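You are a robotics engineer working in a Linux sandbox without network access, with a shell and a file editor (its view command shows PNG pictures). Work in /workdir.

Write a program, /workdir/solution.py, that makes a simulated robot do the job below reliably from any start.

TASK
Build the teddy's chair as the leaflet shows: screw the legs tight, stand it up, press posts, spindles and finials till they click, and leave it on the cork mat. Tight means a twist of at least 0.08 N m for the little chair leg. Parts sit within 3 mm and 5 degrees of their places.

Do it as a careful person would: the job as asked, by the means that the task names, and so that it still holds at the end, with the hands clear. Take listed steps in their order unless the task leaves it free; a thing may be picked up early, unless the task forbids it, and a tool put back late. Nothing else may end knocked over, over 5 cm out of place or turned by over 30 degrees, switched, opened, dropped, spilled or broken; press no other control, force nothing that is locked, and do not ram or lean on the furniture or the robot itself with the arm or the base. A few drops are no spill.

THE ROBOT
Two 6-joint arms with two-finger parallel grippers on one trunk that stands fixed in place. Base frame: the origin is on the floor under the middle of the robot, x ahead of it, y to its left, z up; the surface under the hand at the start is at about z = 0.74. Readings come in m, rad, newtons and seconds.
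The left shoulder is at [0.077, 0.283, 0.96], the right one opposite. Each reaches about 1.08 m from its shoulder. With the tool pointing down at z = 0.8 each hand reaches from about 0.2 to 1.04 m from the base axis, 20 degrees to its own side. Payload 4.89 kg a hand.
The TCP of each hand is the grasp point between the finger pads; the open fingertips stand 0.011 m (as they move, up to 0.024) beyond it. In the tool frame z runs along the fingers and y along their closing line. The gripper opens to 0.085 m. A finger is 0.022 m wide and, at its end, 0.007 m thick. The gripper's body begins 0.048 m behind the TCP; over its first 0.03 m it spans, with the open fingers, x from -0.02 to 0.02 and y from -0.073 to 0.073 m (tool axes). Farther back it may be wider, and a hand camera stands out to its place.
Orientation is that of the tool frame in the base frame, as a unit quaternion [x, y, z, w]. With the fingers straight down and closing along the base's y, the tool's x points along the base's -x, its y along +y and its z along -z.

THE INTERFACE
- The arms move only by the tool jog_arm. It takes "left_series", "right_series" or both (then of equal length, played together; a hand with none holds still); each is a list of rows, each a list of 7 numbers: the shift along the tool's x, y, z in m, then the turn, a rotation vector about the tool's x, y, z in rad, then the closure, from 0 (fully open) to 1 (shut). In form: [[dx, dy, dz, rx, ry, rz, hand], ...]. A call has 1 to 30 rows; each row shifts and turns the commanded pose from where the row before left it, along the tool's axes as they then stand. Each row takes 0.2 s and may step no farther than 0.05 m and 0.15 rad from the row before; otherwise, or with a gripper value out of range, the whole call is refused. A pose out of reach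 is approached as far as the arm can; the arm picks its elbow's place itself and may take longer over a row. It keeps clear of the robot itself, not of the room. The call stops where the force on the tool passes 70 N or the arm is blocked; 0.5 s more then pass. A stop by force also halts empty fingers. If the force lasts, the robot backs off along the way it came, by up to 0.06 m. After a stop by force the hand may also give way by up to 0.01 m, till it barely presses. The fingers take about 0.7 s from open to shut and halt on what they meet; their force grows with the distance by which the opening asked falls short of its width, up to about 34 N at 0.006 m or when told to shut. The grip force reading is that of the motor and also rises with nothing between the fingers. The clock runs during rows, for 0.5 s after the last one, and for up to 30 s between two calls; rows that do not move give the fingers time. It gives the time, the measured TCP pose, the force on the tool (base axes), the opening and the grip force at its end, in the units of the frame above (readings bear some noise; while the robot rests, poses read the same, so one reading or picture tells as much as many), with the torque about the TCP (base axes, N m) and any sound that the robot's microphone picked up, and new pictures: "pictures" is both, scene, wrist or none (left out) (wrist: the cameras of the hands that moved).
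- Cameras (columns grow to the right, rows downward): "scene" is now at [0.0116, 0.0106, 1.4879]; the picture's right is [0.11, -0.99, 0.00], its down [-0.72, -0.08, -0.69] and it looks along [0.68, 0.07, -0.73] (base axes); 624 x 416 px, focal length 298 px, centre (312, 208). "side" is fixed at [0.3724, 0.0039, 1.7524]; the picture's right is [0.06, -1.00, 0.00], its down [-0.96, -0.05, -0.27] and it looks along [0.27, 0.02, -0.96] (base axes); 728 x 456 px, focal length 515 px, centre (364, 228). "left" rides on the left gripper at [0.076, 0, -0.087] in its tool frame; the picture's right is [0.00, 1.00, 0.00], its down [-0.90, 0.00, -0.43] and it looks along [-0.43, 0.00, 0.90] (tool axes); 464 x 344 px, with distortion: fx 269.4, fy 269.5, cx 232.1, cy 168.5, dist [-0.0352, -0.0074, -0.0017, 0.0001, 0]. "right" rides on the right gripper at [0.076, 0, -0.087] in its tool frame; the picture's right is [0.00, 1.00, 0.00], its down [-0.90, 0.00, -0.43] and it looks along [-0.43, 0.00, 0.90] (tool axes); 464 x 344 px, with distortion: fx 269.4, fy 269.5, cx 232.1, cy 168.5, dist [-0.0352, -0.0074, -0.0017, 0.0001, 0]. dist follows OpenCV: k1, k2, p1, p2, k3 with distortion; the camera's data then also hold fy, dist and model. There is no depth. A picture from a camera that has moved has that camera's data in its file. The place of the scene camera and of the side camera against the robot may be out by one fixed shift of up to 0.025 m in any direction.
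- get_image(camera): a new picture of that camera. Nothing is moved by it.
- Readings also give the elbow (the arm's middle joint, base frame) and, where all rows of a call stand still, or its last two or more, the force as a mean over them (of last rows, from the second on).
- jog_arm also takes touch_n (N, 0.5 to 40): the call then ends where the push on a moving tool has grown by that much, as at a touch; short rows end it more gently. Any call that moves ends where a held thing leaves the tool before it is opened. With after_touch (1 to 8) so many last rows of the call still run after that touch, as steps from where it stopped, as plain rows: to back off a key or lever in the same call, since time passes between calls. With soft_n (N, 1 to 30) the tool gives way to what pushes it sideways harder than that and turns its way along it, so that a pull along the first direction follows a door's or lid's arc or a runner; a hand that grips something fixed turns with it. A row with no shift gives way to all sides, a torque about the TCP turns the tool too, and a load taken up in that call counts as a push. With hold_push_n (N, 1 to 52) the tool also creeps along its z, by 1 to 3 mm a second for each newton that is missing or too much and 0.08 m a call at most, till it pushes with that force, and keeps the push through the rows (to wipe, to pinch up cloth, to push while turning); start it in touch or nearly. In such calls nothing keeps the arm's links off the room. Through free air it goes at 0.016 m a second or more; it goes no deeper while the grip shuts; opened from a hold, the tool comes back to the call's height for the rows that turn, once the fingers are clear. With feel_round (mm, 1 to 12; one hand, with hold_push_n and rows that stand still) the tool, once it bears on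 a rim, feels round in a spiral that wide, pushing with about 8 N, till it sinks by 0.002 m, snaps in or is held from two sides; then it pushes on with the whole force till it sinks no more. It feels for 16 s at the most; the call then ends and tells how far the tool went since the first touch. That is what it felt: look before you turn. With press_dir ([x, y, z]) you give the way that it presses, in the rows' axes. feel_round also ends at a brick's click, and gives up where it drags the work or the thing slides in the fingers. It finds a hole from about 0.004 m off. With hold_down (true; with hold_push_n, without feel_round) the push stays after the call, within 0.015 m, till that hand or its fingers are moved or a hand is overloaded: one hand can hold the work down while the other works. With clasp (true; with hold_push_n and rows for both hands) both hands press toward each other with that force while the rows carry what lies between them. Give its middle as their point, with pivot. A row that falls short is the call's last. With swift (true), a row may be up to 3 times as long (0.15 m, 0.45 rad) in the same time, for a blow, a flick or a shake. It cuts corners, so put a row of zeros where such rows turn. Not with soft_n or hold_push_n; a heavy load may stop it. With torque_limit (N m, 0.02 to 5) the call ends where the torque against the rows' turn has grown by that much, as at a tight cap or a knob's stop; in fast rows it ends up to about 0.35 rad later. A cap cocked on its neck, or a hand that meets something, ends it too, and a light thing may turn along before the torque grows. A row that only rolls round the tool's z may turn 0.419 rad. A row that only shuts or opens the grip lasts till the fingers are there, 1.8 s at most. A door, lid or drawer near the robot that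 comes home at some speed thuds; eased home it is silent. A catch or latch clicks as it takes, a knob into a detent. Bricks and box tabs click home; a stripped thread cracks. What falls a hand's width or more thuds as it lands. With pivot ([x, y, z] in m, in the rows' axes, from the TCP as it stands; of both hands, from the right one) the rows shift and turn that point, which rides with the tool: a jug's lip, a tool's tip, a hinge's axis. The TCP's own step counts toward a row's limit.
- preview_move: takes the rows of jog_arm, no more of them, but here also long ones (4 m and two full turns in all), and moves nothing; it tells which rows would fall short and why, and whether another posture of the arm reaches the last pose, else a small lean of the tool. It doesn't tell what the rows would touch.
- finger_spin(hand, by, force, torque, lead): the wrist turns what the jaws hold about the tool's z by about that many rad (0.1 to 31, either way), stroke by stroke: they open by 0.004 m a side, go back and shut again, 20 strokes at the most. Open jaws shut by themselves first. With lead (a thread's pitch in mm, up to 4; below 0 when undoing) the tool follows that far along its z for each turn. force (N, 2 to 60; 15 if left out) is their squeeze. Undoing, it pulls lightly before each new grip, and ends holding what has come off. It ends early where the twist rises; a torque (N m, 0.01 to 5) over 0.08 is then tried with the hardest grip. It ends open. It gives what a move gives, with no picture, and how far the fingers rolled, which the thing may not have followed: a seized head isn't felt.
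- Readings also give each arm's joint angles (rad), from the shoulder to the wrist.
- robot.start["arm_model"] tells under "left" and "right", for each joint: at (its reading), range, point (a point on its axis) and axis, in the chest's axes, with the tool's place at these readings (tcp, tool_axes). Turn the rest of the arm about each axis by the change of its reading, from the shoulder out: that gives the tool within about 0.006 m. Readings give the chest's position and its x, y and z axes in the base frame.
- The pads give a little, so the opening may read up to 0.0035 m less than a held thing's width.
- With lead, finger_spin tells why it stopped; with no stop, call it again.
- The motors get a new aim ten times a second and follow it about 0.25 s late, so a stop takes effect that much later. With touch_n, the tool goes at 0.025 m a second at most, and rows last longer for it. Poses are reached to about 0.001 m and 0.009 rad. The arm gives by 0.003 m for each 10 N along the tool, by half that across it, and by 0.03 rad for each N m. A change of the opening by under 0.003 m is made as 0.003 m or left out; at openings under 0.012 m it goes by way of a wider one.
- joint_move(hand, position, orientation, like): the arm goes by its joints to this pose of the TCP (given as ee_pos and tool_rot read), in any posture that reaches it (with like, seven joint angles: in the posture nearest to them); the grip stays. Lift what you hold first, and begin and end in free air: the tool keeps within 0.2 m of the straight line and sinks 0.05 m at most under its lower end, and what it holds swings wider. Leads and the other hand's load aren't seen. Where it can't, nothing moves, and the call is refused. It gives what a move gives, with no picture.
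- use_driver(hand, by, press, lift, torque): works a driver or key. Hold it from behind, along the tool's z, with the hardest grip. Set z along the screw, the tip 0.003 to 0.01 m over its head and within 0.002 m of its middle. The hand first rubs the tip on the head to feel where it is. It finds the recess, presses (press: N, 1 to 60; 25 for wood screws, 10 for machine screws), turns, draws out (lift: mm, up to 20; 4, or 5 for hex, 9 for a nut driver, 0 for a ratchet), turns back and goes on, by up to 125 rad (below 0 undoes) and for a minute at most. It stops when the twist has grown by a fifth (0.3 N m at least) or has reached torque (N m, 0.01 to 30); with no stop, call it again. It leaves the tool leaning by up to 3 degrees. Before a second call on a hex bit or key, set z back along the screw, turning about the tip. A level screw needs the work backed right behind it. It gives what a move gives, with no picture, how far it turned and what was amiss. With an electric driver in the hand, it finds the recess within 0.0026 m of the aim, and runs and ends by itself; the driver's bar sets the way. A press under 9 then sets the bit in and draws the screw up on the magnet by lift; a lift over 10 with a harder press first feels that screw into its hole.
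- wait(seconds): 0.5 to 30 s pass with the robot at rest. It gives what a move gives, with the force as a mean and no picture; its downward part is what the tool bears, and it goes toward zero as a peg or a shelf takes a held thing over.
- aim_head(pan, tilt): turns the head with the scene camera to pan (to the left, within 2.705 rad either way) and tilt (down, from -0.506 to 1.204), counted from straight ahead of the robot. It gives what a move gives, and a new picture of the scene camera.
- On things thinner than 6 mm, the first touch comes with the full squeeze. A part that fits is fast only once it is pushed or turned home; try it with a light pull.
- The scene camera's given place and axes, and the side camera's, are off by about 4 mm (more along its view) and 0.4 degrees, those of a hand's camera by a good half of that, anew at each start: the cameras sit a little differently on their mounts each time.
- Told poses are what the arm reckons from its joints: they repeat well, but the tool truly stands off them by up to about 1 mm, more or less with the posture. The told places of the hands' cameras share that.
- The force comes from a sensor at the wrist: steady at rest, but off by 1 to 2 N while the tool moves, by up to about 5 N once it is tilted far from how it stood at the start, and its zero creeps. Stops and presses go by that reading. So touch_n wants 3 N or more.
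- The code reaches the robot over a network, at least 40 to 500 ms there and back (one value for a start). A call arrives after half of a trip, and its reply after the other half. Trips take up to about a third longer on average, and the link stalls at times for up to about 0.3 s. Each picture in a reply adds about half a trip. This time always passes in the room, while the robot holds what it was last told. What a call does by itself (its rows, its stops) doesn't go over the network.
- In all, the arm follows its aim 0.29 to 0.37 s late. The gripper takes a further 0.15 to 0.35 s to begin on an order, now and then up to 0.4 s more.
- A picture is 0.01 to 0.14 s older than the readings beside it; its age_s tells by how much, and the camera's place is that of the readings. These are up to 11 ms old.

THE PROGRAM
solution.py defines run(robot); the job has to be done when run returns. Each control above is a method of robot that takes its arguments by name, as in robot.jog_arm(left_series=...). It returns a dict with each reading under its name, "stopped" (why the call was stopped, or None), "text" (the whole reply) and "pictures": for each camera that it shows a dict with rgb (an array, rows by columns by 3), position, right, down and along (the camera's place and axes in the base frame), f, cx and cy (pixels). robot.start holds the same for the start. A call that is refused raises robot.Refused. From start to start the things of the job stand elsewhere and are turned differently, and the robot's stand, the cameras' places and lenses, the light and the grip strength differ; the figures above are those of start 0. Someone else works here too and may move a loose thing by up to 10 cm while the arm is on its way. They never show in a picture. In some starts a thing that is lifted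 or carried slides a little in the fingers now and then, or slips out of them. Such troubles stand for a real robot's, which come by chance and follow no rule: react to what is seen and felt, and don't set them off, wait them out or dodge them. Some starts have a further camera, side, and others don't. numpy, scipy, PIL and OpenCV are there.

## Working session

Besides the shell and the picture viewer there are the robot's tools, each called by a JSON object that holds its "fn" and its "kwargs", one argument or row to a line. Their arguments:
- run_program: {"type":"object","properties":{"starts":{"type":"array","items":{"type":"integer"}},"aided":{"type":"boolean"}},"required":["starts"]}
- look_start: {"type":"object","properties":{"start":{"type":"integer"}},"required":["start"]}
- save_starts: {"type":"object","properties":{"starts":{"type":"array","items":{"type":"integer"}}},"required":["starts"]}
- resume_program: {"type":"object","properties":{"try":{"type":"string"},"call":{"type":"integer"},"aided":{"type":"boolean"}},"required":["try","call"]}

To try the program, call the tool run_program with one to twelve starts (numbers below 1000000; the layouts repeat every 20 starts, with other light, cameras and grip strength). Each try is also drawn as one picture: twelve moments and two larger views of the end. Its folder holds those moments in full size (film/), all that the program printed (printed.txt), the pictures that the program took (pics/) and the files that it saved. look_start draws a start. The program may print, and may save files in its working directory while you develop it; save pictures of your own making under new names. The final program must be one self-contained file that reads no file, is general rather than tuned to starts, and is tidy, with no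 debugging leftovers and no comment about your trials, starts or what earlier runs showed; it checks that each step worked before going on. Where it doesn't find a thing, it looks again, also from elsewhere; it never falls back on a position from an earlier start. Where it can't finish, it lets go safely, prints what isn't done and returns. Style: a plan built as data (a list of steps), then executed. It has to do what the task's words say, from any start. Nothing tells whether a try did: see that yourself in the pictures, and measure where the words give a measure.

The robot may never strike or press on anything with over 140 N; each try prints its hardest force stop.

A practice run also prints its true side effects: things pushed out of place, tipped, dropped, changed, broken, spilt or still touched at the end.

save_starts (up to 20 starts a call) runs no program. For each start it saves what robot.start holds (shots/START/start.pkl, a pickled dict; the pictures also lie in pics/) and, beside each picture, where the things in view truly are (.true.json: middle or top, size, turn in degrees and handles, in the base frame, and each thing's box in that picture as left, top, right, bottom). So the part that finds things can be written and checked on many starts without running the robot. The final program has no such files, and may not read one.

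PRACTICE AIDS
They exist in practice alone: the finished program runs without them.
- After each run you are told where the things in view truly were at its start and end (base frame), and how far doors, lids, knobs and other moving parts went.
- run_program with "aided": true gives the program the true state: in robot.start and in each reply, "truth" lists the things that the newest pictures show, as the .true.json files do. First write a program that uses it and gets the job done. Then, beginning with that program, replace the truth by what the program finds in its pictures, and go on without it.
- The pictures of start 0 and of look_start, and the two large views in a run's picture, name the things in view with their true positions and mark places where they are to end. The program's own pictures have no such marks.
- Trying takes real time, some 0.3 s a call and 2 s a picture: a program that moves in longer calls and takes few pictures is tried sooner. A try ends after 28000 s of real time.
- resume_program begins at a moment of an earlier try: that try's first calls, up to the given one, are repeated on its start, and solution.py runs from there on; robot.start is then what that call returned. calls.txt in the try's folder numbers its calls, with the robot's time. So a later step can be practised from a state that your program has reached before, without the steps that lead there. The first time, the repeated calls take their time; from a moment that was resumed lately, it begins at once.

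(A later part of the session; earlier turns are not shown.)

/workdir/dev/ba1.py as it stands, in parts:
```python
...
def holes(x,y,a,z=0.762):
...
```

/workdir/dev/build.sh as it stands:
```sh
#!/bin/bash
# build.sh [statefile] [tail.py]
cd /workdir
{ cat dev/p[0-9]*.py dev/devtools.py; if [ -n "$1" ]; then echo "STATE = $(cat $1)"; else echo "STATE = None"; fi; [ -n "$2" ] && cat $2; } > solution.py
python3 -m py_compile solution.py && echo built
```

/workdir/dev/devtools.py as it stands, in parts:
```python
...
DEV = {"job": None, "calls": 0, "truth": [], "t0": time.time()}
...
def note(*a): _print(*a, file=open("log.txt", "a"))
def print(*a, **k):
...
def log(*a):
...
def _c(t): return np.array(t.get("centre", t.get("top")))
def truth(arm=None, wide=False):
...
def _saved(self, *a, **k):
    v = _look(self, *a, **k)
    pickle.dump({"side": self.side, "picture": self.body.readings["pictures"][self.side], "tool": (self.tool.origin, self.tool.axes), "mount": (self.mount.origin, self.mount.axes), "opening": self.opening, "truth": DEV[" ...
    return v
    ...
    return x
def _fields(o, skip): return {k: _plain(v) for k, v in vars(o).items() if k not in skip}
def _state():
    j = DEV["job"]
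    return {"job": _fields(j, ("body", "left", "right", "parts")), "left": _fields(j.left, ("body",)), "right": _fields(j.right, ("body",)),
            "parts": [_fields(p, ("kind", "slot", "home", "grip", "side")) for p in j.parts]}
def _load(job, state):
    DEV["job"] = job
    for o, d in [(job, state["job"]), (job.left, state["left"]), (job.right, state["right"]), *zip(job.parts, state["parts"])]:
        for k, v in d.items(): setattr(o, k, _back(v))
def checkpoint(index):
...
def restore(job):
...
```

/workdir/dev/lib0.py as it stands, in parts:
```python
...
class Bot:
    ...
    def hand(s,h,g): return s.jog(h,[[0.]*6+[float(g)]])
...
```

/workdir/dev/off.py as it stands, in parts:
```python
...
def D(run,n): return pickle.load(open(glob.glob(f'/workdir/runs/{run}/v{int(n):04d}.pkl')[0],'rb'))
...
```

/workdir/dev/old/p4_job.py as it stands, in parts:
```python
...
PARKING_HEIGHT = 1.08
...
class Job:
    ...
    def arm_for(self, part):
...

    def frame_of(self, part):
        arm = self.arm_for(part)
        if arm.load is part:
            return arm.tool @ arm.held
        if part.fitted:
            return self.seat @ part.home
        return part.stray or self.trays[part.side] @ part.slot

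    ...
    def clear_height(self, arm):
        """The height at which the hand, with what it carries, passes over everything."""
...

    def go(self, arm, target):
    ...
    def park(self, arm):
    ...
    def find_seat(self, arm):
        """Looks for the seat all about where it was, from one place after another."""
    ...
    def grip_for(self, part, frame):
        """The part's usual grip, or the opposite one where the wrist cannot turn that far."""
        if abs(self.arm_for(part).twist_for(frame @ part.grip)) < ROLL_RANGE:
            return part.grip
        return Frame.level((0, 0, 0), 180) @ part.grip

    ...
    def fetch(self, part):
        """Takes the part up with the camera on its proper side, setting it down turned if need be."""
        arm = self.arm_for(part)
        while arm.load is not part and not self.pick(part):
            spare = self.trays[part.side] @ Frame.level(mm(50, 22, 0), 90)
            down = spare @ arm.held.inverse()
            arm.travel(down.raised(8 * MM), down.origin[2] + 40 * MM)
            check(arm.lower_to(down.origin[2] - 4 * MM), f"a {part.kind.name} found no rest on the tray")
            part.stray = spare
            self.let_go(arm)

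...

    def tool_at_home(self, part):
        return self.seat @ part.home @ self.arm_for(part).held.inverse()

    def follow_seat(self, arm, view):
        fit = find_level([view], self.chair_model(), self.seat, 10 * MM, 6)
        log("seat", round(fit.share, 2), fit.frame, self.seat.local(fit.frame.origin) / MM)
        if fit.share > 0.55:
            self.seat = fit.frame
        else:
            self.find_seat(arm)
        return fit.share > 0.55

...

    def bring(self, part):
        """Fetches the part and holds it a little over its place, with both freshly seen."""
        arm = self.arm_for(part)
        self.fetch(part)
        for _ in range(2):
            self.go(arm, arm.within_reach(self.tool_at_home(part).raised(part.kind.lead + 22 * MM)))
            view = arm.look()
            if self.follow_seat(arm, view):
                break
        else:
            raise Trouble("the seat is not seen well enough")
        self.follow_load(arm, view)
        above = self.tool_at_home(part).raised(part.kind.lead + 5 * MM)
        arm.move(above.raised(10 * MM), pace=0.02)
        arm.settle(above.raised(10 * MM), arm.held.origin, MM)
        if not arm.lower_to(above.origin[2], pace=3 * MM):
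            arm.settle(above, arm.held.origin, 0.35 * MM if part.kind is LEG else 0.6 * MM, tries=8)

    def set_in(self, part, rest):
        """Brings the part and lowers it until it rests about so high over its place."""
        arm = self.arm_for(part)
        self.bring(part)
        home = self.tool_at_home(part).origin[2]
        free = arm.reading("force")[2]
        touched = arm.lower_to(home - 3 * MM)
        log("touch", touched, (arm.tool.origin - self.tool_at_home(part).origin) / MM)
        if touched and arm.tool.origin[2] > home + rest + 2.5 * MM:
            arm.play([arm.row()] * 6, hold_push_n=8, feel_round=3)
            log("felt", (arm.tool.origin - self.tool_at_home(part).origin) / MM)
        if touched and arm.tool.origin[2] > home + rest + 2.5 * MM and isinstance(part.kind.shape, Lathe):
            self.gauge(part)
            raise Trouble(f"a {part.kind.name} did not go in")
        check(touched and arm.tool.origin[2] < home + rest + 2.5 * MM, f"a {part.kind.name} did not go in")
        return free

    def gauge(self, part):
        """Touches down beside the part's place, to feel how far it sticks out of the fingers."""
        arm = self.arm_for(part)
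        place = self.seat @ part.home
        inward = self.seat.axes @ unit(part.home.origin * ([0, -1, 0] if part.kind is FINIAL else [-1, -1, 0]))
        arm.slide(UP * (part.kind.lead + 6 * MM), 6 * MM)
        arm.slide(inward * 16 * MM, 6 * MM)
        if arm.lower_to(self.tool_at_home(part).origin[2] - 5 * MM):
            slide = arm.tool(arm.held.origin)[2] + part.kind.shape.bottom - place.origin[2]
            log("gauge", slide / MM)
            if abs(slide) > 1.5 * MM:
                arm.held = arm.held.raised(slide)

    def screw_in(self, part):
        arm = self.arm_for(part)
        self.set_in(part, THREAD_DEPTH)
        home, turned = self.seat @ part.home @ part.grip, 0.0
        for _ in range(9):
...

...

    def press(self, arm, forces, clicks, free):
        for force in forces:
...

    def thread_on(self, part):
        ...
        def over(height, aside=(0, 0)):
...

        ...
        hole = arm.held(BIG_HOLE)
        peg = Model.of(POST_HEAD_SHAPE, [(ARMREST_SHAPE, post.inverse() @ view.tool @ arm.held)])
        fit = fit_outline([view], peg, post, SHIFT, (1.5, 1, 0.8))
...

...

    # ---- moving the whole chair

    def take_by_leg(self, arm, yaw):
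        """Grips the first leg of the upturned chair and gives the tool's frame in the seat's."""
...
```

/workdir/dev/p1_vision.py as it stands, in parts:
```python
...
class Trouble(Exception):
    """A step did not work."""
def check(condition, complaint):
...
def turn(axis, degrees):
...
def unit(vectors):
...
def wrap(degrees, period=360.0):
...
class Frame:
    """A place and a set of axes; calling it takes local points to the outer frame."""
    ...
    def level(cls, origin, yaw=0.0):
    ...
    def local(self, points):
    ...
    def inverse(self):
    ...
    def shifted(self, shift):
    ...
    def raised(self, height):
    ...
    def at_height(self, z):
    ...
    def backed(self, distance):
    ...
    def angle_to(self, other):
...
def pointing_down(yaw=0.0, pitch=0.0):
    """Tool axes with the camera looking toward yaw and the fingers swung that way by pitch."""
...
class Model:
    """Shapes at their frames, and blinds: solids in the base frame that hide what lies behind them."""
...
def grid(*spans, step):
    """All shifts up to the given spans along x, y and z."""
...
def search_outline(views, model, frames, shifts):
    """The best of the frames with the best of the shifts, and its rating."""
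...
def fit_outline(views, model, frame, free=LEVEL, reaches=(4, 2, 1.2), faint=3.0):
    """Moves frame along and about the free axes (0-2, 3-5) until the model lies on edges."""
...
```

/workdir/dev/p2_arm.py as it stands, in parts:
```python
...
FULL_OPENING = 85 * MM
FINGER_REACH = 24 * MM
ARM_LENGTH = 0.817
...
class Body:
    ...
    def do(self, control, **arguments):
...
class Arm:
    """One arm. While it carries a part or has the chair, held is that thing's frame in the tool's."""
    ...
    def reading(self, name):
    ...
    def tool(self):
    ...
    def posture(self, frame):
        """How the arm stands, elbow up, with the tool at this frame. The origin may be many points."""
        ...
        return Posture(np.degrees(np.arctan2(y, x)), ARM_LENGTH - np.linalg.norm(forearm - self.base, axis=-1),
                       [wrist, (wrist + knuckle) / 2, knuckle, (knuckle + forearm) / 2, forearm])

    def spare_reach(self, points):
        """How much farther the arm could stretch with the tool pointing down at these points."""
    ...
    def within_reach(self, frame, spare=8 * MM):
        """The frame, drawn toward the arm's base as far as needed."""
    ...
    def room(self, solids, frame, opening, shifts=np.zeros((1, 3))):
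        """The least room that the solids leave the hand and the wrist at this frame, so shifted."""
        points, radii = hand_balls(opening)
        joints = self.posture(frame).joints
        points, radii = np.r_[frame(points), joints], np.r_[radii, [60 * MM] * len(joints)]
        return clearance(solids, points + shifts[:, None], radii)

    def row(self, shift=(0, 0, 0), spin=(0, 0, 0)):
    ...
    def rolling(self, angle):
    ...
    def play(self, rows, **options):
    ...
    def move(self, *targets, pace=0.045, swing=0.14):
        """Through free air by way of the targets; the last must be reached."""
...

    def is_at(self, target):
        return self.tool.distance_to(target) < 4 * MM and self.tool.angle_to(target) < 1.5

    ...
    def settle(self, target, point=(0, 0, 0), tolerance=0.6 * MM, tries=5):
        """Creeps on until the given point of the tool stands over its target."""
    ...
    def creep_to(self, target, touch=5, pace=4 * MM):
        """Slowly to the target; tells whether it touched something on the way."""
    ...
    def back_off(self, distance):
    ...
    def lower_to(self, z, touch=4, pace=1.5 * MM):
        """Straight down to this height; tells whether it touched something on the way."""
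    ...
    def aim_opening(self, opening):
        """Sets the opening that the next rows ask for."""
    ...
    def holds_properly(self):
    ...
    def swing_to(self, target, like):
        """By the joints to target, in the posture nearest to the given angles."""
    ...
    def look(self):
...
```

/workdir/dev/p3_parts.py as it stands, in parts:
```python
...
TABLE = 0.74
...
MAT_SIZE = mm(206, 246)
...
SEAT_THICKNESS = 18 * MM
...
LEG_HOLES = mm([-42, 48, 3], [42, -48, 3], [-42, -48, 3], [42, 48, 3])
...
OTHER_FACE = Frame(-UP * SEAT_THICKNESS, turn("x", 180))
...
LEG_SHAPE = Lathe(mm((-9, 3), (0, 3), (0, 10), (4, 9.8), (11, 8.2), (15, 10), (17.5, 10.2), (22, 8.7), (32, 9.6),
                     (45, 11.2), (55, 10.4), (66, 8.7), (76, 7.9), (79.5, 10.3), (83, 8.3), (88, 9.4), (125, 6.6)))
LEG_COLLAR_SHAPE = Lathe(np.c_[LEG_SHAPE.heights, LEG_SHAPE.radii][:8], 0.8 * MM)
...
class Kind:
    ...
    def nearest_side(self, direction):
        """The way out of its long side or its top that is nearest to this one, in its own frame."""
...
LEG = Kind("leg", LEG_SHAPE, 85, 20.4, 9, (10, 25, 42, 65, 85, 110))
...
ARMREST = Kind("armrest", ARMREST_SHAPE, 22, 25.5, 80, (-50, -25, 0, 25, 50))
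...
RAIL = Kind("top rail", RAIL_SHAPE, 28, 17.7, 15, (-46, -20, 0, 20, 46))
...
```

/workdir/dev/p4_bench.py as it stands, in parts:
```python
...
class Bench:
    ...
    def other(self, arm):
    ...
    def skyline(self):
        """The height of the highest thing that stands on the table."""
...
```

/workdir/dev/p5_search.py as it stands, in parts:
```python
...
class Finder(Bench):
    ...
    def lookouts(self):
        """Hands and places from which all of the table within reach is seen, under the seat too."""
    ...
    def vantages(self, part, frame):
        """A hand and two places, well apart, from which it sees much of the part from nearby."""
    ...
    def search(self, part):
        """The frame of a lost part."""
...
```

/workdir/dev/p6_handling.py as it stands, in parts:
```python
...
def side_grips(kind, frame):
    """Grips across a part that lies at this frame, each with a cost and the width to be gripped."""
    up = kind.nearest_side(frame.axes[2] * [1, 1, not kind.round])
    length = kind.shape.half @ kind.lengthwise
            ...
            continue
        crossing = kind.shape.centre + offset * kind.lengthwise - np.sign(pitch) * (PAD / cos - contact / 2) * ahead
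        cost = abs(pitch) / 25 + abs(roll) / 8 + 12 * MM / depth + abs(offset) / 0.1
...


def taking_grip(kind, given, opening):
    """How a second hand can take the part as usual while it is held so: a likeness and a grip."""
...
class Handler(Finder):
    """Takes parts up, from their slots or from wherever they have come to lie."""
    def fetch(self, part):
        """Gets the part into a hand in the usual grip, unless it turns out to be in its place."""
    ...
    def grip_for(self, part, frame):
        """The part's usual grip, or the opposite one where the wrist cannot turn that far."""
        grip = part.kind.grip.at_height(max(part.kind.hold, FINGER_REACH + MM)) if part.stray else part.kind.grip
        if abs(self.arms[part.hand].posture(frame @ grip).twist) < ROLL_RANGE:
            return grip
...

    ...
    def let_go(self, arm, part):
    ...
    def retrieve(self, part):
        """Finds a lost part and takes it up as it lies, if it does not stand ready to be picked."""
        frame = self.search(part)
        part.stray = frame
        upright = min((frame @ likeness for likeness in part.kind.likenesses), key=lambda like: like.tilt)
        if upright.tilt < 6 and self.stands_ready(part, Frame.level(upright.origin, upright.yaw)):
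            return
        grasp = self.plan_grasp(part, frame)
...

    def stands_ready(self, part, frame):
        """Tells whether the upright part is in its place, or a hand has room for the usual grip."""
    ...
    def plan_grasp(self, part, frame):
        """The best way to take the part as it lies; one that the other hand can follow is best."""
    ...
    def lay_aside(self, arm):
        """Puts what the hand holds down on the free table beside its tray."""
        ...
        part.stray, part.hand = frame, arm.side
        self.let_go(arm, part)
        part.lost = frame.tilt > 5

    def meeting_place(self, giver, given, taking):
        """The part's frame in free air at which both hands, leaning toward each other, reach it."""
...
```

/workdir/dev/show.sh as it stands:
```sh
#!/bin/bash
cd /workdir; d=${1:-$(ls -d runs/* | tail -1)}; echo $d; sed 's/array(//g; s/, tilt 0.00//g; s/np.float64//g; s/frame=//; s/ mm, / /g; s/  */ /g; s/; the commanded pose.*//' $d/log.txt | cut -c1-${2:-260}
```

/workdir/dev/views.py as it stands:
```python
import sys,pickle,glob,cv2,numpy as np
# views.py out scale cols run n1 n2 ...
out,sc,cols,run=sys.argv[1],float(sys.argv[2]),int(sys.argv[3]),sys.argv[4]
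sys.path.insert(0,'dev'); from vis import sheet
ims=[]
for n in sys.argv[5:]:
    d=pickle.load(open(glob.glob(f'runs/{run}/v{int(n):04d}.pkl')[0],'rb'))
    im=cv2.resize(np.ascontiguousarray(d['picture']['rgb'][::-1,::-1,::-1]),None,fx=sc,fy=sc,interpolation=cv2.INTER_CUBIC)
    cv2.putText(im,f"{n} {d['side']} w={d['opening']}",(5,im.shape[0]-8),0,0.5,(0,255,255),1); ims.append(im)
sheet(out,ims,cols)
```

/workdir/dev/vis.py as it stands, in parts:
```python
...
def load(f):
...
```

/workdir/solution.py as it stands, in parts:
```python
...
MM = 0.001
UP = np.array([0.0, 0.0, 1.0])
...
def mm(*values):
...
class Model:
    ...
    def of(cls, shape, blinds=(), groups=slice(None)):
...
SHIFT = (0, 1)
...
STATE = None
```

```bash
cd /workdir; python3 - <<'E'
def sub(f,a,b):
    s=open(f).read(); assert s.count(a)>=1,(f,a); open(f,'w').write(s.replace(a,b))
f='dev/p6_handling.py'
sub(f,'kind.lengthwise - np.sign(pitch)','kind.lengthwise + np.sign(pitch)')
sub(f,'kind.nearest_side(frame.axes[2] * [1, 1, not kind.round])','kind.nearest_side(frame.axes[2] * [1, 1, not kind.round] + 1e-9)')
sub(f,'''        frame = self.search(part)
        part.stray = frame
        upright = min((frame @ likeness for likeness in part.kind.likenesses), key=lambda like: like.tilt)
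        if upright.tilt < 6 and self.stands_ready(part, Frame.level(upright.origin, upright.yaw)):
''','''        found = self.search(part)
        part.stray = frame = min((found @ like for like in part.kind.likenesses), key=lambda like: like.tilt)
        if frame.tilt < 6 and self.stands_ready(part, Frame.level(frame.origin, frame.yaw)):
''')
s=open('dev/old/p4_job.py').read()
i=s.index('    def tool_at_home(self'); j=s.index('    def follow_seat(')
k=s.index('    def bring(self'); l=s.index('    # ---- moving the whole chair')
t=s[k:l].replace('self.arm_for(part)','self.arms[part.hand]').replace('part.grip','part.kind.grip').replace('self.let_go(arm)','self.let_go(arm, part)')
head='''

# ---------------------------------------------------------------- fitting a part

STROKE = 2.8
THREAD_TURN, THREAD_DEPTH = 25.1, 4 * MM
SNAP_DEPTH = 2 * MM


class Fitter(Handler):
    """Puts parts on the chair."""

    def tool_at_home(self, part):
        return self.seat @ part.home @ self.arms[part.hand].held.inverse()

    def follow_load(self, arm, view):
        """Sees how the part now sits in the fingers."""
        kind, frame = arm.load.kind, view.tool @ arm.held
        if kind is LEG:
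            fit = fit_outline([view], Model.of(LEG_COLLAR_SHAPE), frame, SHIFT, (2.5, 1.5, 1))
            log("collar", fit.share, (fit.frame.origin - frame.origin) / MM)
            frame = fit.frame if fit.share > 0.5 else frame
        elif not kind.round:
            model = Model.of(kind.shape)
            frame, _ = search_outline([view], model, [frame], grid(24 * MM, 0, 0, step=MM) @ frame.axes.T)
            fit = fit_outline([view], model, frame, (0, 1, 4, 5), (3, 1.5, 1))
            log("held", round(fit.share, 2), fit.shares, arm.held.origin / MM, (view.tool @ arm.held).local(fit.frame.origin) / MM, fit.frame.angle_to(frame))
            check(fit.share > 0.45, f"a {kind.name} does not sit well in the hand")
            if kind is ARMREST:
                frame = fit_outline([view], Model.of(kind.shape, groups=slice(2, 4)), fit.frame, SHIFT, (1, 0.8)).frame
            else:
                slide = (view.tool @ arm.held).local(fit.frame.origin) * [1, 0, 0]
                frame = view.tool @ arm.held @ Frame(slide * (abs(slide[0]) > 1.5 * MM))
        arm.held = view.tool.inverse() @ frame
        truth(arm)

'''
open('dev/p7_fitting.py','w').write(head+t.rstrip()+'\n')
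f='dev/p7_fitting.py'
sub(f,'''        """Fetches the part and holds it a little over its place, with both freshly seen."""
        arm = self.arms[part.hand]
        self.fetch(part)
''','''        """Holds the part a little over its place, with both freshly seen."""
        arm = self.arms[part.hand]
''')
s=open(f).read(); i=s.index('        if touched and arm.tool.origin[2] > home + rest + 2.5 * MM and isinstance'); j=s.index('    def gauge(')
s=s[:i]+'''        if not touched or arm.tool.origin[2] > home + rest + 2.5 * MM:
            if part.kind.round:
                self.gauge(part)
            raise Trouble(f"a {part.kind.name} did not go in")
        return free

'''+s[j:]
s=s.replace('''self.tool_at_home(part).origin[2] - 5 * MM):''','''self.tool_at_home(part).origin[2] - 8 * MM):''')
i=s.index('    def screw_in('); j=s.index('    def press(self')
s=s[:i]+'''    def take_by_leg(self, arm, leg, yaw):
        """Grips a leg of the upturned chair, with the tool so turned against the seat."""
        grip = Frame(leg.home(LEG.grip.origin), pointing_down(yaw))
        arm.aim_opening(45 * MM)
        self.go(arm, arm.within_reach((self.seat @ grip).raised(85 * MM)))
        check(self.follow_seat(arm, arm.look()), "the seat has moved")
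        arm.move((self.seat @ grip).raised(70 * MM), pace=0.025)
        check(not arm.creep_to(self.seat @ grip, touch=6), "something is in the way of a leg")
        arm.settle(self.seat @ grip)
        return abs(arm.grip(0) - LEG.width) < 2.5 * MM

    def screw_in(self, part):
        """Turns a leg in, stroke by stroke, until the twist stops the hand."""
        self.fetch(part)
        arm, turned = self.arms[part.hand], 0.0
        if part.fitted:
            held = self.take_by_leg(arm, part, 0)
        else:
            self.set_in(part, THREAD_DEPTH)
            part.fitted, arm.load, held = True, None, True
        home = self.seat @ part.home @ LEG.grip
        for _ in range(9):
            if not held:
                part.stray, part.fitted, part.lost = self.frame_of(part), False, True
                raise Trouble("a leg did not stay in its hole")
            start = arm.roll
            tight = arm.play(arm.rolling(STROKE - start), hold_push_n=9, torque_limit=0.16)["stopped"]
            turned += arm.roll - start
            log("turned", round(turned, 2), (arm.tool.origin - home.origin) / MM, arm.reading("ft_torque"), tight)
            if tight and turned > THREAD_TURN - 2 * np.pi or tight and arm.tool.origin[2] < home.origin[2] + MM:
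                return self.let_go(arm, part)
            arm.grip(30 * MM)
            arm.play(arm.rolling(-STROKE - arm.roll))
            rise = THREAD_DEPTH * max(0, 1 - turned / THREAD_TURN)
            arm.settle(Frame(home.origin + UP * rise, pointing_down(arm.tool.yaw)))
            held = abs(arm.grip(0) - LEG.width) < 2.5 * MM
        raise Trouble("a leg did not come tight")

    def press_in(self, part):
        """Presses the part until it clicks: by the grip, then with shut fingers on its top."""
        self.fetch(part)
        arm, clicks = self.arms[part.hand], self.body.clicks
        if not part.fitted:
            free = self.set_in(part, SNAP_DEPTH)
            self.press(arm, (13, 21), clicks, free)
            part.fitted = True
            self.let_go(arm, part)
        if self.body.clicks == clicks:
            top = part.home @ part.kind.grip.at_height(part.kind.shape.top + FINGER_REACH)
            arm.aim_opening(40 * MM)
            self.go(arm, arm.within_reach((self.seat @ top).raised(16 * MM)))
            check(self.follow_seat(arm, arm.look()), "the chair has moved")
            top = self.seat @ top
            arm.grip(0)
            arm.move(top.raised(8 * MM))
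            arm.settle(top.raised(8 * MM))
            free = arm.reading("force")[2]
            if not arm.lower_to(top.origin[2] - 4 * MM):
                part.stray, part.fitted, part.lost = self.frame_of(part), False, True
                raise Trouble(f"a {part.kind.name} is not in its place")
            self.press(arm, (25, 33, 42, 52), clicks, free)
            arm.slide(UP * 20 * MM, 10 * MM)
        check(self.body.clicks > clicks, f"a {part.kind.name} did not click")

'''+s[j:]
s=s.replace('''        arm = self.arms[part.hand]
        self.bring(part)
        post =''','''        self.fetch(part)
        if part.fitted:
            return
        arm = self.arms[part.hand]
        self.bring(part)
        post =''')
s=s.replace('post.inverse() @ view.tool @ arm.held)])','view.tool @ arm.held)])')
s=s.replace('''        arm = self.arms[part.hand]
        free = self.set_in(part, 0.0)''','''        """Sets the top rail onto the posts and spindles."""
        self.fetch(part)
        if part.fitted:
            return
        arm = self.arms[part.hand]
        free = self.set_in(part, 0.0)''')
open(f,'w').write(s)
E
cat > dev/p8_job.py <<'E'


# ---------------------------------------------------------------- moving the whole chair

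ELBOW_UP = [0.0, 0.0, 0.0, 1.8, 1.8, 1.57, 0.0]
HAND_LEVEL = [0.0, 0.0, 0.0, 2.0, 0.4, -1.57, 1.57]
LEVEL_STATION = np.array([0.55, 0.35, PARKING_HEIGHT])
SEAT_EDGE = mm(45, 0, -9)


class Job(Fitter):
    """Moves and turns the chair, looks it over, and puts things right after trouble."""

    def lift_chair(self, arm, height):
        arm.has_chair, arm.held = True, arm.tool.inverse() @ self.seat
        arm.slide(UP * height, 5 * MM)

    def set_chair_down(self, arm, place):
        """Lowers the chair, which hangs a little over this place, until it rests, and opens the hand."""
        check(arm.lower_to((place @ arm.held.inverse()).origin[2] - 12 * MM, pace=2 * MM), "the chair found no rest")
        log("down", (arm.tool @ arm.held).origin / MM - place.origin / MM); truth()
        self.seat, arm.has_chair = place, False
        arm.grip(arm.opening + 25 * MM)
        arm.back_off(90 * MM)

    def draw_near(self):
        """Brings the seat nearer where the left arm could not work at all of its holes."""
        arm, place = self.left, self.seat
        far = min(self.parts[:4], key=lambda leg: arm.spare_reach(place(leg.home.origin)))
        hover = place @ far.home @ LEG.grip.raised(LEG.lead + 25 * MM)
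        shift = arm.within_reach(hover, 12 * MM).origin - hover.origin
        if np.linalg.norm(shift) < 3 * MM:
            return
        check(self.take_by_leg(arm, self.parts[0], 40), "the hand did not get a good hold of a leg")
        self.lift_chair(arm, 8 * MM)
        arm.slide(shift, 5 * MM)
        self.set_chair_down(arm, self.seat.shifted(shift))

    def border(self, chair, shifts=np.zeros((1, 3))):
        """How far within the mat's edge the feet of the standing chair are, so shifted."""
        feet = self.mat.local(chair(LEG_HOLES) + shifts[:, None])[..., :2]
        return (MAT_SIZE / 2 - np.abs(feet)).min(axis=(1, 2))

    def standing_place(self):
        """Where on the mat both arms reach the standing chair, its back toward the robot."""
        shifts = grid(60 * MM, 60 * MM, 0, step=5 * MM)
        places = []
        for yaw in range(145, 190, 5):
            chair = Frame.level(self.mat.origin + UP * (LEG_SHAPE.top + SEAT_THICKNESS), yaw)
            spare = np.min([self.arms[part.hand].spare_reach(
                chair(part.home.origin) + UP * (part.kind.hold + part.kind.lead + 22 * MM) + shifts)
                for part in self.parts[4:]], axis=0)
            merit = self.border(chair, shifts) + 3 * np.minimum(spare - 14 * MM, 0) - abs(yaw - 165) * 0.2 * MM
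            places.append((merit.max(), chair.shifted(shifts[np.argmax(merit)])))
        return max(places, key=lambda place: place[0])[1]

    def lift_by_leg(self, hanging):
        """The right hand takes the upturned chair by a front leg and brings it to this frame."""
        arm, options = self.right, []
        for leg, side, change in itertools.product(self.parts[0:3:2], (90, -90), (0, -360)):
            yaw = np.degrees(np.arctan2(*leg.home.origin[1::-1])) + side
            change += (hanging.yaw - self.seat.yaw) % 360
            grip = Frame(leg.home(LEG.grip.origin), pointing_down(yaw))
            start, end = (arm.posture(seat @ grip) for seat in (self.seat, hanging))
            twists = start.twist, start.twist + change + wrap(end.twist - start.twist - change)
            options.append((np.abs(twists).max() + 180 * (min(start.spare, end.spare) < 10 * MM), leg, yaw, change))
        worst, leg, yaw, change = min(options, key=lambda option: option[0])
        log("hang", worst, yaw, change)
        check(self.take_by_leg(arm, leg, yaw), "the hand did not get a good hold of a leg")
        self.left.swing_to(Frame(LEVEL_STATION, pointing_down(-20, 90) @ turn("z", 90)), HAND_LEVEL)
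        self.lift_chair(arm, 30 * MM)
        start = self.seat.at_height(hanging.origin[2])
        arm.move(*[Frame.level(start.origin + share * (hanging.origin - start.origin), start.yaw + share * change)
                   @ arm.held.inverse() for share in np.linspace(0, 1, 7)], pace=0.025)

    def stand_up(self):
        """The right hand lifts the chair by a leg; the left takes the seat's edge and turns it over."""
        left, right = self.left, self.right
        if not self.standing:
            chair = self.standing_place()
            hanging = chair.at_height(0.88)
            self.lift_by_leg(hanging)
            edge = Frame(hanging(SEAT_EDGE), pointing_down(chair.yaw - 180, 90) @ turn("z", 90))
            left.aim_opening(60 * MM)
            left.move(edge.backed(0.1).at_height(PARKING_HEIGHT), edge.backed(0.1))
            left.look(); truth()
            check(not right.is_empty, "the right hand lost the chair")
            left.move(edge, pace=0.02)
            check(abs(left.grip(0) - SEAT_THICKNESS) < 2.5 * MM, "the left hand did not get hold of the seat")
            log("grip", left.opening, left.reading("force"), right.reading("force")); truth()
            left.has_chair, left.held, right.has_chair = True, edge.inverse() @ hanging @ OTHER_FACE, False
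            right.grip(45 * MM)
            right.back_off(80 * MM)
            self.park(right)
            left.move(edge.at_height(0.93), pace=0.02)
            left.play([left.row(spin=(0, 0, np.pi / 20))] * 20)
            log("rolled", left.opening); truth()
            above = (chair @ left.held.inverse()).raised(10 * MM)
            left.move(above, pace=0.02)
            left.settle(above, tolerance=MM)
            self.standing = True
            self.set_chair_down(left, chair)
            self.swing_upright(left)
        self.find_seat(right)

    def swing_upright(self, arm):
        """Brings the level hand back to its usual posture."""
        rolled = 90 * np.sign(arm.tool.axes[2, 1] * (pointing_down(0, 90) @ turn("z", 90))[2, 1])
        arm.move(arm.tool.at_height(max(PARKING_HEIGHT, self.skyline() + 0.1)),
                 Frame(LEVEL_STATION, pointing_down(-20, 90) @ turn("z", rolled)))
        arm.swing_to(Frame([0.5, 0.5, PARKING_HEIGHT], pointing_down()), ELBOW_UP)

    def inspect(self):
        self.find_seat(self.left)
        self.park(self.left)
        truth()

    def recover(self):
        """Takes stock after trouble, and gets the hands clear, keeping only a rod that is well held."""
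        for arm in sorted(self.arms.values(), key=lambda arm: bool(arm.load or arm.has_chair)):
            part = arm.load
            arm.rest()
            if part and arm.is_empty:
                part.stray, part.lost, arm.load = self.frame_of(part), True, None
            if arm.has_chair and not arm.is_empty:
                arm.lower_to(TABLE, pace=3 * MM)
            arm.has_chair = False
            if not arm.load and arm.closure > 0.99:
                arm.grip(arm.opening + 14 * MM)
            if abs(arm.tool.tilt - 90) < 20:
                arm.back_off(90 * MM)
                self.swing_upright(arm)
            elif not arm.load and arm.tool.tilt < 170:
                arm.back_off(70 * MM)
            if self.seat and self.clear_height(arm) > arm.tool.origin[2]:
                arm.move(arm.tool.raised(20 * MM), arm.within_reach(arm.tool.at_height(self.clear_height(arm))), pace=0.015)
        for arm in self.arms.values():
            if arm.load and not (arm.holds_properly() and not arm.load.kind.stands):
                self.lay_aside(arm)


# ---------------------------------------------------------------- the plan

Step = namedtuple("Step", "name action arguments")
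ATTEMPTS = 7


def make_plan(job):
    ways = {LEG: ("screw in", job.screw_in), ARMREST: ("put on", job.thread_on), RAIL: ("put on", job.lay_on)}
    fitting = []
    for number, part in enumerate(job.parts, 1):
        verb, action = ways.get(part.kind, ("press in", job.press_in))
        fitting.append(Step(f"{verb} part {number} ({part.kind.name})", action, (part,)))
    return [
        Step("find the mat and the trays", job.survey, ()),
        Step("set up the right camera", job.calibrate, ("right",)),
        Step("find the right tray", job.find_tray, ("right",)),
        Step("set up the left camera", job.calibrate, ("left",)),
        Step("find the left tray", job.find_tray, ("left",)),
        fitting[0],
        Step("bring the seat within reach", job.draw_near, ()),
        *fitting[1:4],
        Step("stand the chair up", job.stand_up, ()),
        *fitting[4:],
        Step("look the chair over", job.inspect, ()),
    ]


def carry_out(job, step):
    for attempt in range(ATTEMPTS):
        try:
            if attempt:
                job.recover()
            step.action(*step.arguments)
            return True
        except Trouble as trouble:
            print(f"{step.name}: {trouble}")
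            log("TROUBLE"); truth(wide=True)
    return False


def run(robot):
    job = Job(robot)
    plan = make_plan(job)
    start = restore(job)
    for index, step in enumerate(plan):
        if index < start: continue
        DEV["index"] = index
        log("STEP", index, step.name)
        if not carry_out(job, step):
            print("Not done:", "; ".join(step.name for step in plan[index:]))
            return
        checkpoint(index + 1)
        if index >= DEV.get("last", 99): return
    print("The chair is built and stands on the mat.")
E
python3 - <<'E'
def sub(f,a,b):
    s=open(f).read(); assert s.count(a)>=1,(f,a); open(f,'w').write(s.replace(a,b))
sub('dev/p2_arm.py','''    def is_at(self''','''    def rest(self):
        self.body.do("wait", seconds=1.0)

    def is_at(self''')
f='dev/devtools.py'
sub(f,'("body", "left", "right", "parts")','("body", "left", "right", "arms", "parts")')
sub(f,'("kind", "slot", "home", "grip", "side")','("kind", "slot", "home", "tray")')
sub(f,'''def _fields(''','''def _true_of(part, near=None):
    j = DEV["job"]
    word = {"short post": "arm post"}.get(part.kind.name, part.kind.name)
    T = [t for t in DEV["truth"] if word in t["name"]]
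    others = [j.frame_of(p)(p.kind.shape.centre) for p in j.parts if p.kind is part.kind and p is not part]
    return [t for t in T if all(np.linalg.norm(_c(t) - o) > 0.012 for o in others)]
def true_part(part, frame):
    c = frame(part.kind.shape.centre + UP * 4 * MM * (part.kind is RAIL))
    note("    TRUEPART", [((_c(t) - c) / MM, t["yaw"], t.get("tilt")) for t in _true_of(part) if np.linalg.norm(_c(t) - c) < 0.05], "mine", c / MM, frame.axes @ part.kind.lengthwise, round(frame.tilt))
def dev_find(self, part):
    """all lookouts for the record, then the truth as the candidate"""
    seen = []
    if DEV.get("collect", True) and not (part.stray and part.stray.origin[2] < 0.77 and DEV.get("laid") is part):
        for point, arm, place in self.lookouts():
            arm.aim_opening(FULL_OPENING); self.go(arm, place); DEV["tag"] = ("wide", self.parts.index(part)); arm.look(); DEV["tag"] = None
            seen += _true_of(part)
    self.body.do("get_image", camera="scene"); seen += _true_of(part)
    check(seen, "DEV: not in any view")
    t = seen[0]; kind = part.kind
    note("    TRUELOST", self.parts.index(part), t)
    if kind.round:
        tilt = t["tilt"] if kind is not LEG else 180 - t["tilt"]
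        options = [Frame(axes=turn("z", t["yaw"] + a) @ turn("y", tilt)) for a in (0, 90, 180, 270)]
    else:
        options = [Frame(axes=turn("z", t["yaw"] + a) @ turn(ax, b * t["tilt"])) for a in (0, 90) for ax in "xy" for b in (1, -1)]
    options = [f.shifted(_c(t) - f(kind.shape.centre + UP * 4 * MM * (kind is RAIL))) for f in options]
    arm, places = self.vantages(part, options[0]); arm.aim_opening(FULL_OPENING); self.go(arm, places[0]); v = arm.look()
    return search_outline([v], Model.of(kind.shape), options, grid(2 * MM, 2 * MM, 0, step=MM))[0]
_lay = Handler.lay_aside
def _laid(self, arm):
    DEV["laid"] = arm.load; _lay(self, arm)
Handler.lay_aside = _laid
_travel = Arm.travel
def _dropping(self, target, height):
    """DEV["drops"]: part index -> share of the way to the chair at which the hand lets go"""
    j = DEV["job"]; k = j.parts.index(self.load) if self.load else None
    if k not in DEV.get("drops", {}) or not self.holds_properly(): return _travel(self, target, height)
    share = DEV["drops"].pop(k); DEV["laid"] = None
    stops = [self.tool, self.within_reach(self.tool.at_height(height)), self.within_reach(target.at_height(height)), target]
    rows = sum((self.rows(a, b) for a, b in zip(stops, stops[1:])), [])
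    n = min(len(rows), int(share * (len(rows) + 1)))
    opened = 1 - (self.opening + 0.012) / 0.085
    rows = (rows + [self.row()] * 4)[:n + 4]
    rows = rows[:max(n - 1, 0)] + [r[:6] + [opened] for r in rows[max(n - 1, 0):]]
    log("INJECT", k, share, n)
    for first in range(0, len(rows), 30): self.body.do("jog_arm", **{self.side + "_series": rows[first:first + 30]})
    self.body.do("jog_arm", **{self.side + "_series": [self.row()]})
    raise Trouble("DEV drop")
Arm.travel = _dropping
def _fields(''')
sub(f,'"truth": DEV["truth"], "state"','"truth": DEV["truth"], "tag": DEV.get("tag"), "state"')
sub(f,'''    DEV["job"] = job
    if STATE is None''','''    DEV["job"] = job
    if "setup" in DEV: DEV["setup"](job)
    if STATE is None''')
E
grep -h -B3 "has moved" runs/019_start1[35]/log.txt | cut -c1-170; ls runs/019_start10/ | grep state | tr '\n' ' '; grep STEP runs/019_start10/log.txt | sed -n '12,13p;16p;18p;21,22p'
cat > tmp/tail.py <<'E'
DEV["drops"] = {4: 0.55}; DEV["last"] = 11
E

```

```text
#208 t=423.4 place (0.03356553155266774, [743.6  17.2 887. ] mm, yaw -175.00, tilt 0.00, 0.0379049534987945, 0.013886859351291081)
#211 t=434.1 seat 0.42 [767.6  11.4 762. ] mm, yaw 26.46, tilt 0.00 [ 5.41 -5.31  0.  ]
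#213 t=439.9 find seat Fit(frame=[734.2  32.8 761.1] mm, yaw -9.64, tilt 0.00, share=0.891640866873065, shares=array([0.98, 0.  , 0.  , 0.  , 0.  , 0.78, 0.9 , 0.91, 0.9 
stand the chair up: the seat has moved
--
#242 t=573.5 place (0.04576767803587756, [655.5  -9.9 887. ] mm, yaw -175.00, tilt 0.00, 0.04976767803587756, 0.06490983111458282)
#245 t=584.9 seat 0.43 [659.9  28.5 762. ] mm, yaw 3.29, tilt 0.00 [-5.02  6.16  0.  ]
#247 t=591.6 find seat Fit(frame=[650.2  38.6 761.1] mm, yaw -9.79, tilt 0.00, share=0.8506493506493507, shares=array([0.95, 0.  , 0.  , 0.  , 0.  , 0.89, 0.9 , 0.  , 0.6
stand the chair up: the seat has moved
state_0003.txt state_0016.txt state_0018.txt state_0032.txt state_0034.txt state_0078.txt state_0129.txt state_0173.txt state_0220.txt state_0252.txt state_0273.txt state_0293.txt state_0311.txt state_0329.txt state_0367.txt state_0409.txt state_0426.txt state_0444.txt state_0462.txt state_0479.txt state_0498.txt state_0514.txt state_0520.txt #252 t=524.1 STEP 11 press in part 5 (back post)
#273 t=570.4 STEP 12 press in part 6 (back post)
#329 t=681.3 STEP 15 put on part 9 (armrest)
#409 t=827.6 STEP 17 press in part 11 (spindle)
#462 t=937.2 STEP 20 put on part 14 (top rail)
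#479 t=974.9 STEP 21 press in part 15 (finial)
```

```bash
cd /workdir; python3 - <<'E'
def sub(f,a,b):
    s=open(f).read(); assert s.count(a)>=1,(f,a); open(f,'w').write(s.replace(a,b))
sub('dev/p7_fitting.py','if tight and turned > THREAD_TURN - 2 * np.pi or tight and arm.tool.origin[2] < home.origin[2] + MM:','if tight and arm.tool.origin[2] < home.origin[2] + 2 * MM:')
E
cat >> dev/off.py <<'E'
def J(run,n):
    """a Job with the state saved in a view, for offline planning"""
    g=globals(); exec(''.join(open(f).read() for f in sorted(glob.glob('/workdir/dev/p[4-9]*.py'))),g)
    d=D(run,n)
    class R: pass
    r=R(); r.start={'time_s':0}
    for s,sg in (('left',1),('right',-1)):
        r.start.update({s+'_gripper_width':0.085,s+'_ee_pos':[0.5,0.5*sg,1.08],s+'_tool_rot':[0,1,0,0]})
    j=Job(r)
    def back(x):
        if isinstance(x,tuple) and x and x[0]=='F': return Frame(x[1],x[2])
        if isinstance(x,tuple) and x and x[0]=='A': return np.array(x[1])
        if isinstance(x,tuple) and x and x[0]=='P': return j.parts[x[1]]
        if isinstance(x,dict): return {k:back(v) for k,v in x.items()}
        return x
    st=d['state']
    for o,dd in [(j,st['job']),(j.left,st['left']),(j.right,st['right']),*zip(j.parts,st['parts'])]:
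        for k,v in dd.items(): setattr(o,k,back(v))
    return j
def true_part(*a): pass
def trace(*a): pass
E
cat > tmp/t1.py <<'E'
exec(open('/workdir/dev/off.py').read())
j=J('019_start14',455)
for k,pos,head in ((12,(711,-182,746),-25),(5,(711,-182,748),100),(6,(700,-182,748),160),(0,(700,182,750),60),(14,(650,150,749),10),(13,(650,170,749),10),(9,(650,170,752.5),70),(12,(650,-100,750),80),(12,(650,-30,750),80)):
    p=j.parts[k]; old=(p.fitted,p.lost); p.fitted=False; p.lost=True; kind=p.kind
    ax=turn('z',head)@(turn('y',90) if kind.round else turn('x',90))
    f=Frame(axes=ax); f=f.shifted(mm(*pos)-f(kind.shape.centre))
    t=time.time(); arm,pl=j.vantages(p,f); print(kind.name,'vant',arm.side,pl,round(time.time()-t,1))
    t=time.time(); g=j.plan_grasp(p,f); print('  plan',round(time.time()-t,1))
    if g:
        tg=taking_grip(kind,g.grip,g.opening-0.012); print('  take',tg and (tg[0]@tg[1]).origin/MM)
        if tg:
            g.arm.load=p; m=j.meeting_place(g.arm,g.grip,tg[0]@tg[1]); print('  meet',m@g.grip,g.arm.posture(m@g.grip)[:2],j.other(g.arm).posture(m@tg[0]@tg[1])[:2]); g.arm.load=None
    p.fitted,p.lost=old
E
python3 tmp/t1.py
```

```text
spindle vant right [[ 705.2 -192.1  818.6] mm, yaw 60.00, tilt 155.00, [ 678.3 -200.9  809.1] mm, yaw -150.00, tilt 165.00] 1.5
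grasp 4.8 right [-20.   0.  42.] [ 1. -0.  0.] [ 36.25 -16.9    0.  ] (np.float64(144.56281335311286), np.float64(0.2469081733618016))
  plan 1.6
  take [ 0.  0. 92.]
  meet [ 683.2  263.7 1126.4] mm, yaw -90.00, tilt 135.00 (np.float64(-129.66556801434643), np.float64(0.0513407133821987)) (np.float64(-114.15052348173154), np.float64(0.17019235349674178))
back post vant left [[ 669.9 -205.8  857.1] mm, yaw 30.00, tilt 155.00, [ 678.8 -200.6  818.6] mm, yaw -150.00, tilt 165.00] 1.3
grasp 2.6 right [-18.5   0.   52. ] [ 1. -0.  0.] [-0.  0.  0.] (np.float64(91.4860031586784), np.float64(0.2356004129437086))
  plan 0.2
  take [ 0.  0. 97.]
  meet [ 683.2  266.  1127.6] mm, yaw 90.00, tilt 135.00 (np.float64(50.174319341951524), np.float64(0.04948682294112128)) (np.float64(-113.88495516590966), np.float64(0.17137416774063352))
short post vant right [[ 703.8 -175.5  801.1] mm, yaw 60.00, tilt 155.00, [ 700.  -221.9  783.9] mm, yaw -90.00, tilt 165.00] 2.1
grasp 2.8 right [-18.5   0.    0. ] [ 1. -0.  0.] [-0.  0.  0.] (np.float64(-28.495882091489527), np.float64(0.22139667458288992))
  plan 0.3
  take [ 0.  0. 42.]
  meet [ 683.2  267.1 1128.7] mm, yaw -90.00, tilt 135.00 (np.float64(-129.8993068877321), np.float64(0.04844241367988544)) (np.float64(-113.76208224477384), np.float64(0.17220929654734807))
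leg vant left [[719.4 182.  810.2] mm, yaw -0.00, tilt 175.00, [701.2 180.  813.2] mm, yaw 120.00, tilt 155.00] 1.0
  plan 1.0
finial vant left [[682.2 168.6 819.8] mm, yaw 30.00, tilt 165.00, [650.  142.5 802.1] mm, yaw -90.00, tilt 155.00] 1.8
grasp 14.2 left [-22.53  -4.79  15.78] [ 0.94  0.2  -0.26] [78.78 13.89  0.  ] (np.float64(27.385340669453893), np.float64(0.18501151498395008))
  plan 0.9
  take None
top rail vant left [[680.9 187.9 837.9] mm, yaw 30.00, tilt 165.00, [650.  199.8 840.1] mm, yaw -90.00, tilt 155.00] 0.9
  plan 0.2
armrest vant left [[671.8 170.  807.4] mm, yaw -0.00, tilt 175.00, [631.1 180.9 807.4] mm, yaw 150.00, tilt 175.00] 1.5
  plan 0.4
spindle vant right [[ 588.3 -206.9  936.4] mm, yaw 60.00, tilt 155.00, [ 688.8 -167.2  889.7] mm, yaw 120.00, tilt 155.00] 2.3
  plan 1.2
spindle vant left [[526.6 -30.  936.4] mm, yaw -0.00, tilt 155.00, [756.9  31.7 936.4] mm, yaw -150.00, tilt 155.00] 2.4
  plan 1.2
```

```bash
cd /workdir; python3 - <<'E'
def sub(f,a,b):
    s=open(f).read(); assert s.count(a)>=1,(f,a); open(f,'w').write(s.replace(a,b))
f='dev/p2_arm.py'
sub(f,'''        joints = self.posture(frame).joints
        points, radii''','''        wrist, knuckle, forearm = self.posture(frame).joints
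        way = forearm - self.base
        bend = np.sqrt(max(0, ARM_LENGTH ** 2 - way @ way)) / 2
        elbow = self.base + way / 2 + bend * unit(np.cross(way, np.cross(UP, way)))
        joints = np.r_[np.linspace(wrist, knuckle, 3), np.linspace(knuckle, forearm, 3), np.linspace(forearm, elbow, 9)]
        points, radii''')
sub(f,'[wrist, (wrist + knuckle) / 2, knuckle, (knuckle + forearm) / 2, forearm])','(wrist, knuckle, forearm))')
sub(f,'leave the hand and the wrist at','leave the hand and the forearm at')
E
bash dev/build.sh runs/019_start10/state_0252.txt tmp/tail.py
```

```text
built
```

{"fn": "resume_program", "kwargs": {
  "try": "019_start10",
  "call": 252,
  "aided": true
}}

```text
start 10: the program ran to its end; ended at 955 s after 231 calls; force stops 0; side effects: none; picture: runs/020_start10/film.png
truly, at the start (base frame, m): cork mat top [0.743, -0.044, 0.744], turned -90.0 degrees; little chair seat middle [0.743, -0.044, 0.753], turned 90.0 degrees; armrest middle [0.825, 0.232, 0.773], turned -83.0 degrees; armrest middle [0.724, 0.308, 0.773], turned 7.0 degrees; top rail middle [0.68, -0.355, 0.777], turned -90.0 degrees; little chair leg middle [0.848, 0.36, 0.818], turned -83.0 degrees; little chair leg middle [0.857, 0.295, 0.818], turned -83.0 degrees; little chair leg middle [0.784, 0.351, 0.818], turned -83.0 degrees; little chair leg middle [0.792, 0.287, 0.818], turned -83.0 degrees; back post middle [0.86, -0.295, 0.824], turned -90.0 degrees; back post middle [0.86, -0.415, 0.824], turned -90.0 degrees; short arm post middle [0.745, -0.295, 0.789], turned -90.0 degrees; short arm post middle [0.745, -0.415, 0.789], turned -90.0 degrees; back spindle middle [0.803, -0.295, 0.821], turned -90.0 degrees; back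 spindle middle [0.83, -0.355, 0.821], turned -90.0 degrees; back spindle middle [0.803, -0.415, 0.821], turned -90.0 degrees
truly, at the end (base frame, m): cork mat top [0.744, -0.044, 0.744], turned -90.0 degrees; little chair seat middle [0.746, -0.029, 0.878], turned 72.0 degrees; armrest middle [0.825, 0.232, 0.773], turned -83.0 degrees; armrest middle [0.724, 0.308, 0.773], turned 7.0 degrees; top rail middle [0.68, -0.355, 0.777], turned -90.0 degrees; little chair leg middle [0.721, 0.03, 0.811], turned -125.0 degrees; little chair leg middle [0.771, -0.087, 0.811], turned -129.0 degrees; little chair leg middle [0.801, 0.004, 0.811], turned -123.0 degrees; little chair leg middle [0.691, -0.061, 0.811], turned -110.0 degrees; back post middle [0.788, -0.133, 0.82], turned -99.0 degrees; back post middle [0.86, -0.415, 0.824], turned -90.0 degrees; short arm post middle [0.745, -0.295, 0.789], turned -90.0 degrees; short arm post middle [0.745, -0.415, 0.789], turned -90.0 degrees; back spindle middle [0.803, -0.295, 0.821], turned -90.0 degrees; back spindle middle [0.83, -0.355, 0.821], turned -90.0 degrees; back spindle middle [0.803, -0.415, 0.821], turned -90.0 degrees
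press in part 5 (back post): DEV drop
press in part 5 (back post): a back post lies where no hand gets at it
press in part 5 (back post): a back post lies where no hand gets at it
press in part 5 (back post): a back post lies where no hand gets at it
press in part 5 (back post): a back post lies where no hand gets at it
press in part 5 (back post): a back post lies where no hand gets at it
press in part 5 (back post): a back post lies where no hand gets at it
Not done: press in part 5 (back post); press in part 6 (back post); press in part 7 (short post); press in part 8 (short post); put on part 9 (armrest); put on part 10 (armrest); press in part 11 (spindle); press in part 12 (spindle); press in part 13 (spindle); put on part 14 (top rail); press in part 15 (finial); press in part 16 (finial); look the chair over
```

```bash
cd /workdir; bash dev/show.sh runs/020_start10 220 | head -14; ls runs/020_start10 | grep pkl | head -16 | tr '\n' ' '; python3 dev/views.py tmp/a.png 0.72 4 020_start10 $(ls runs/020_start10 | grep pkl | sed 's/[v.pkl]//g' | sed -n '2,13p;15,16p')
```

```text
runs/020_start10
#252 t=524.1 STEP 11 press in part 5 (back post)
#254 t=527.3 tray 1.0 [ 0.36 -0.51 0. ]
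#254 t=527.3 part back post 0.83 [0.05 0.04 0. ] 0.0
#257 t=534.7 grip 0.0115
#258 t=536.5 INJECT 4 0.55 8
#259 t=540.6 TEXT heard: thud
press in part 5 (back post): DEV drop
#260 t=542.9 TROUBLE
 TRUE [('mat', [744, -44, 744], -90.0, None), ('seat', [746, -29, 878], 72.0, 0), ('armrest', [825, 232, 773], -83.0, 0), ('armrest', [724, 308, 773], 7.0, 0), ('rail', [680, -355, 777], -90.0, 0), ('leg', [721, 30, 811]
 TRUELOST 4 {'name': 'back post', 'centre': [0.788, -0.133, 0.82], 'size': [0.016, 0.016, 0.151], 'yaw': -99.0, 'tilt': 4, 'foot_top_z': [0.743, 0.896]}
#297 t=612.2 freely [(1.62, 0.86), (0.69, 0.37)]
#297 t=612.2 closely right Fit([ 790.9 -136.1 756.6] yaw 170.82, tilt 4.23, share=0.8626609442060086, shares=[0.86]))
 TRUEPART [([ 0.11, -0.56, -0.41]), -99.0, 4)] mine [ 787.89 -132.44 820.41] [-0.05 0.06 1. ] 4
v0254.pkl v0267.pkl v0269.pkl v0271.pkl v0273.pkl v0275.pkl v0277.pkl v0280.pkl v0282.pkl v0284.pkl v0286.pkl v0288.pkl v0290.pkl v0293.pkl v0295.pkl v0297.pkl 
```

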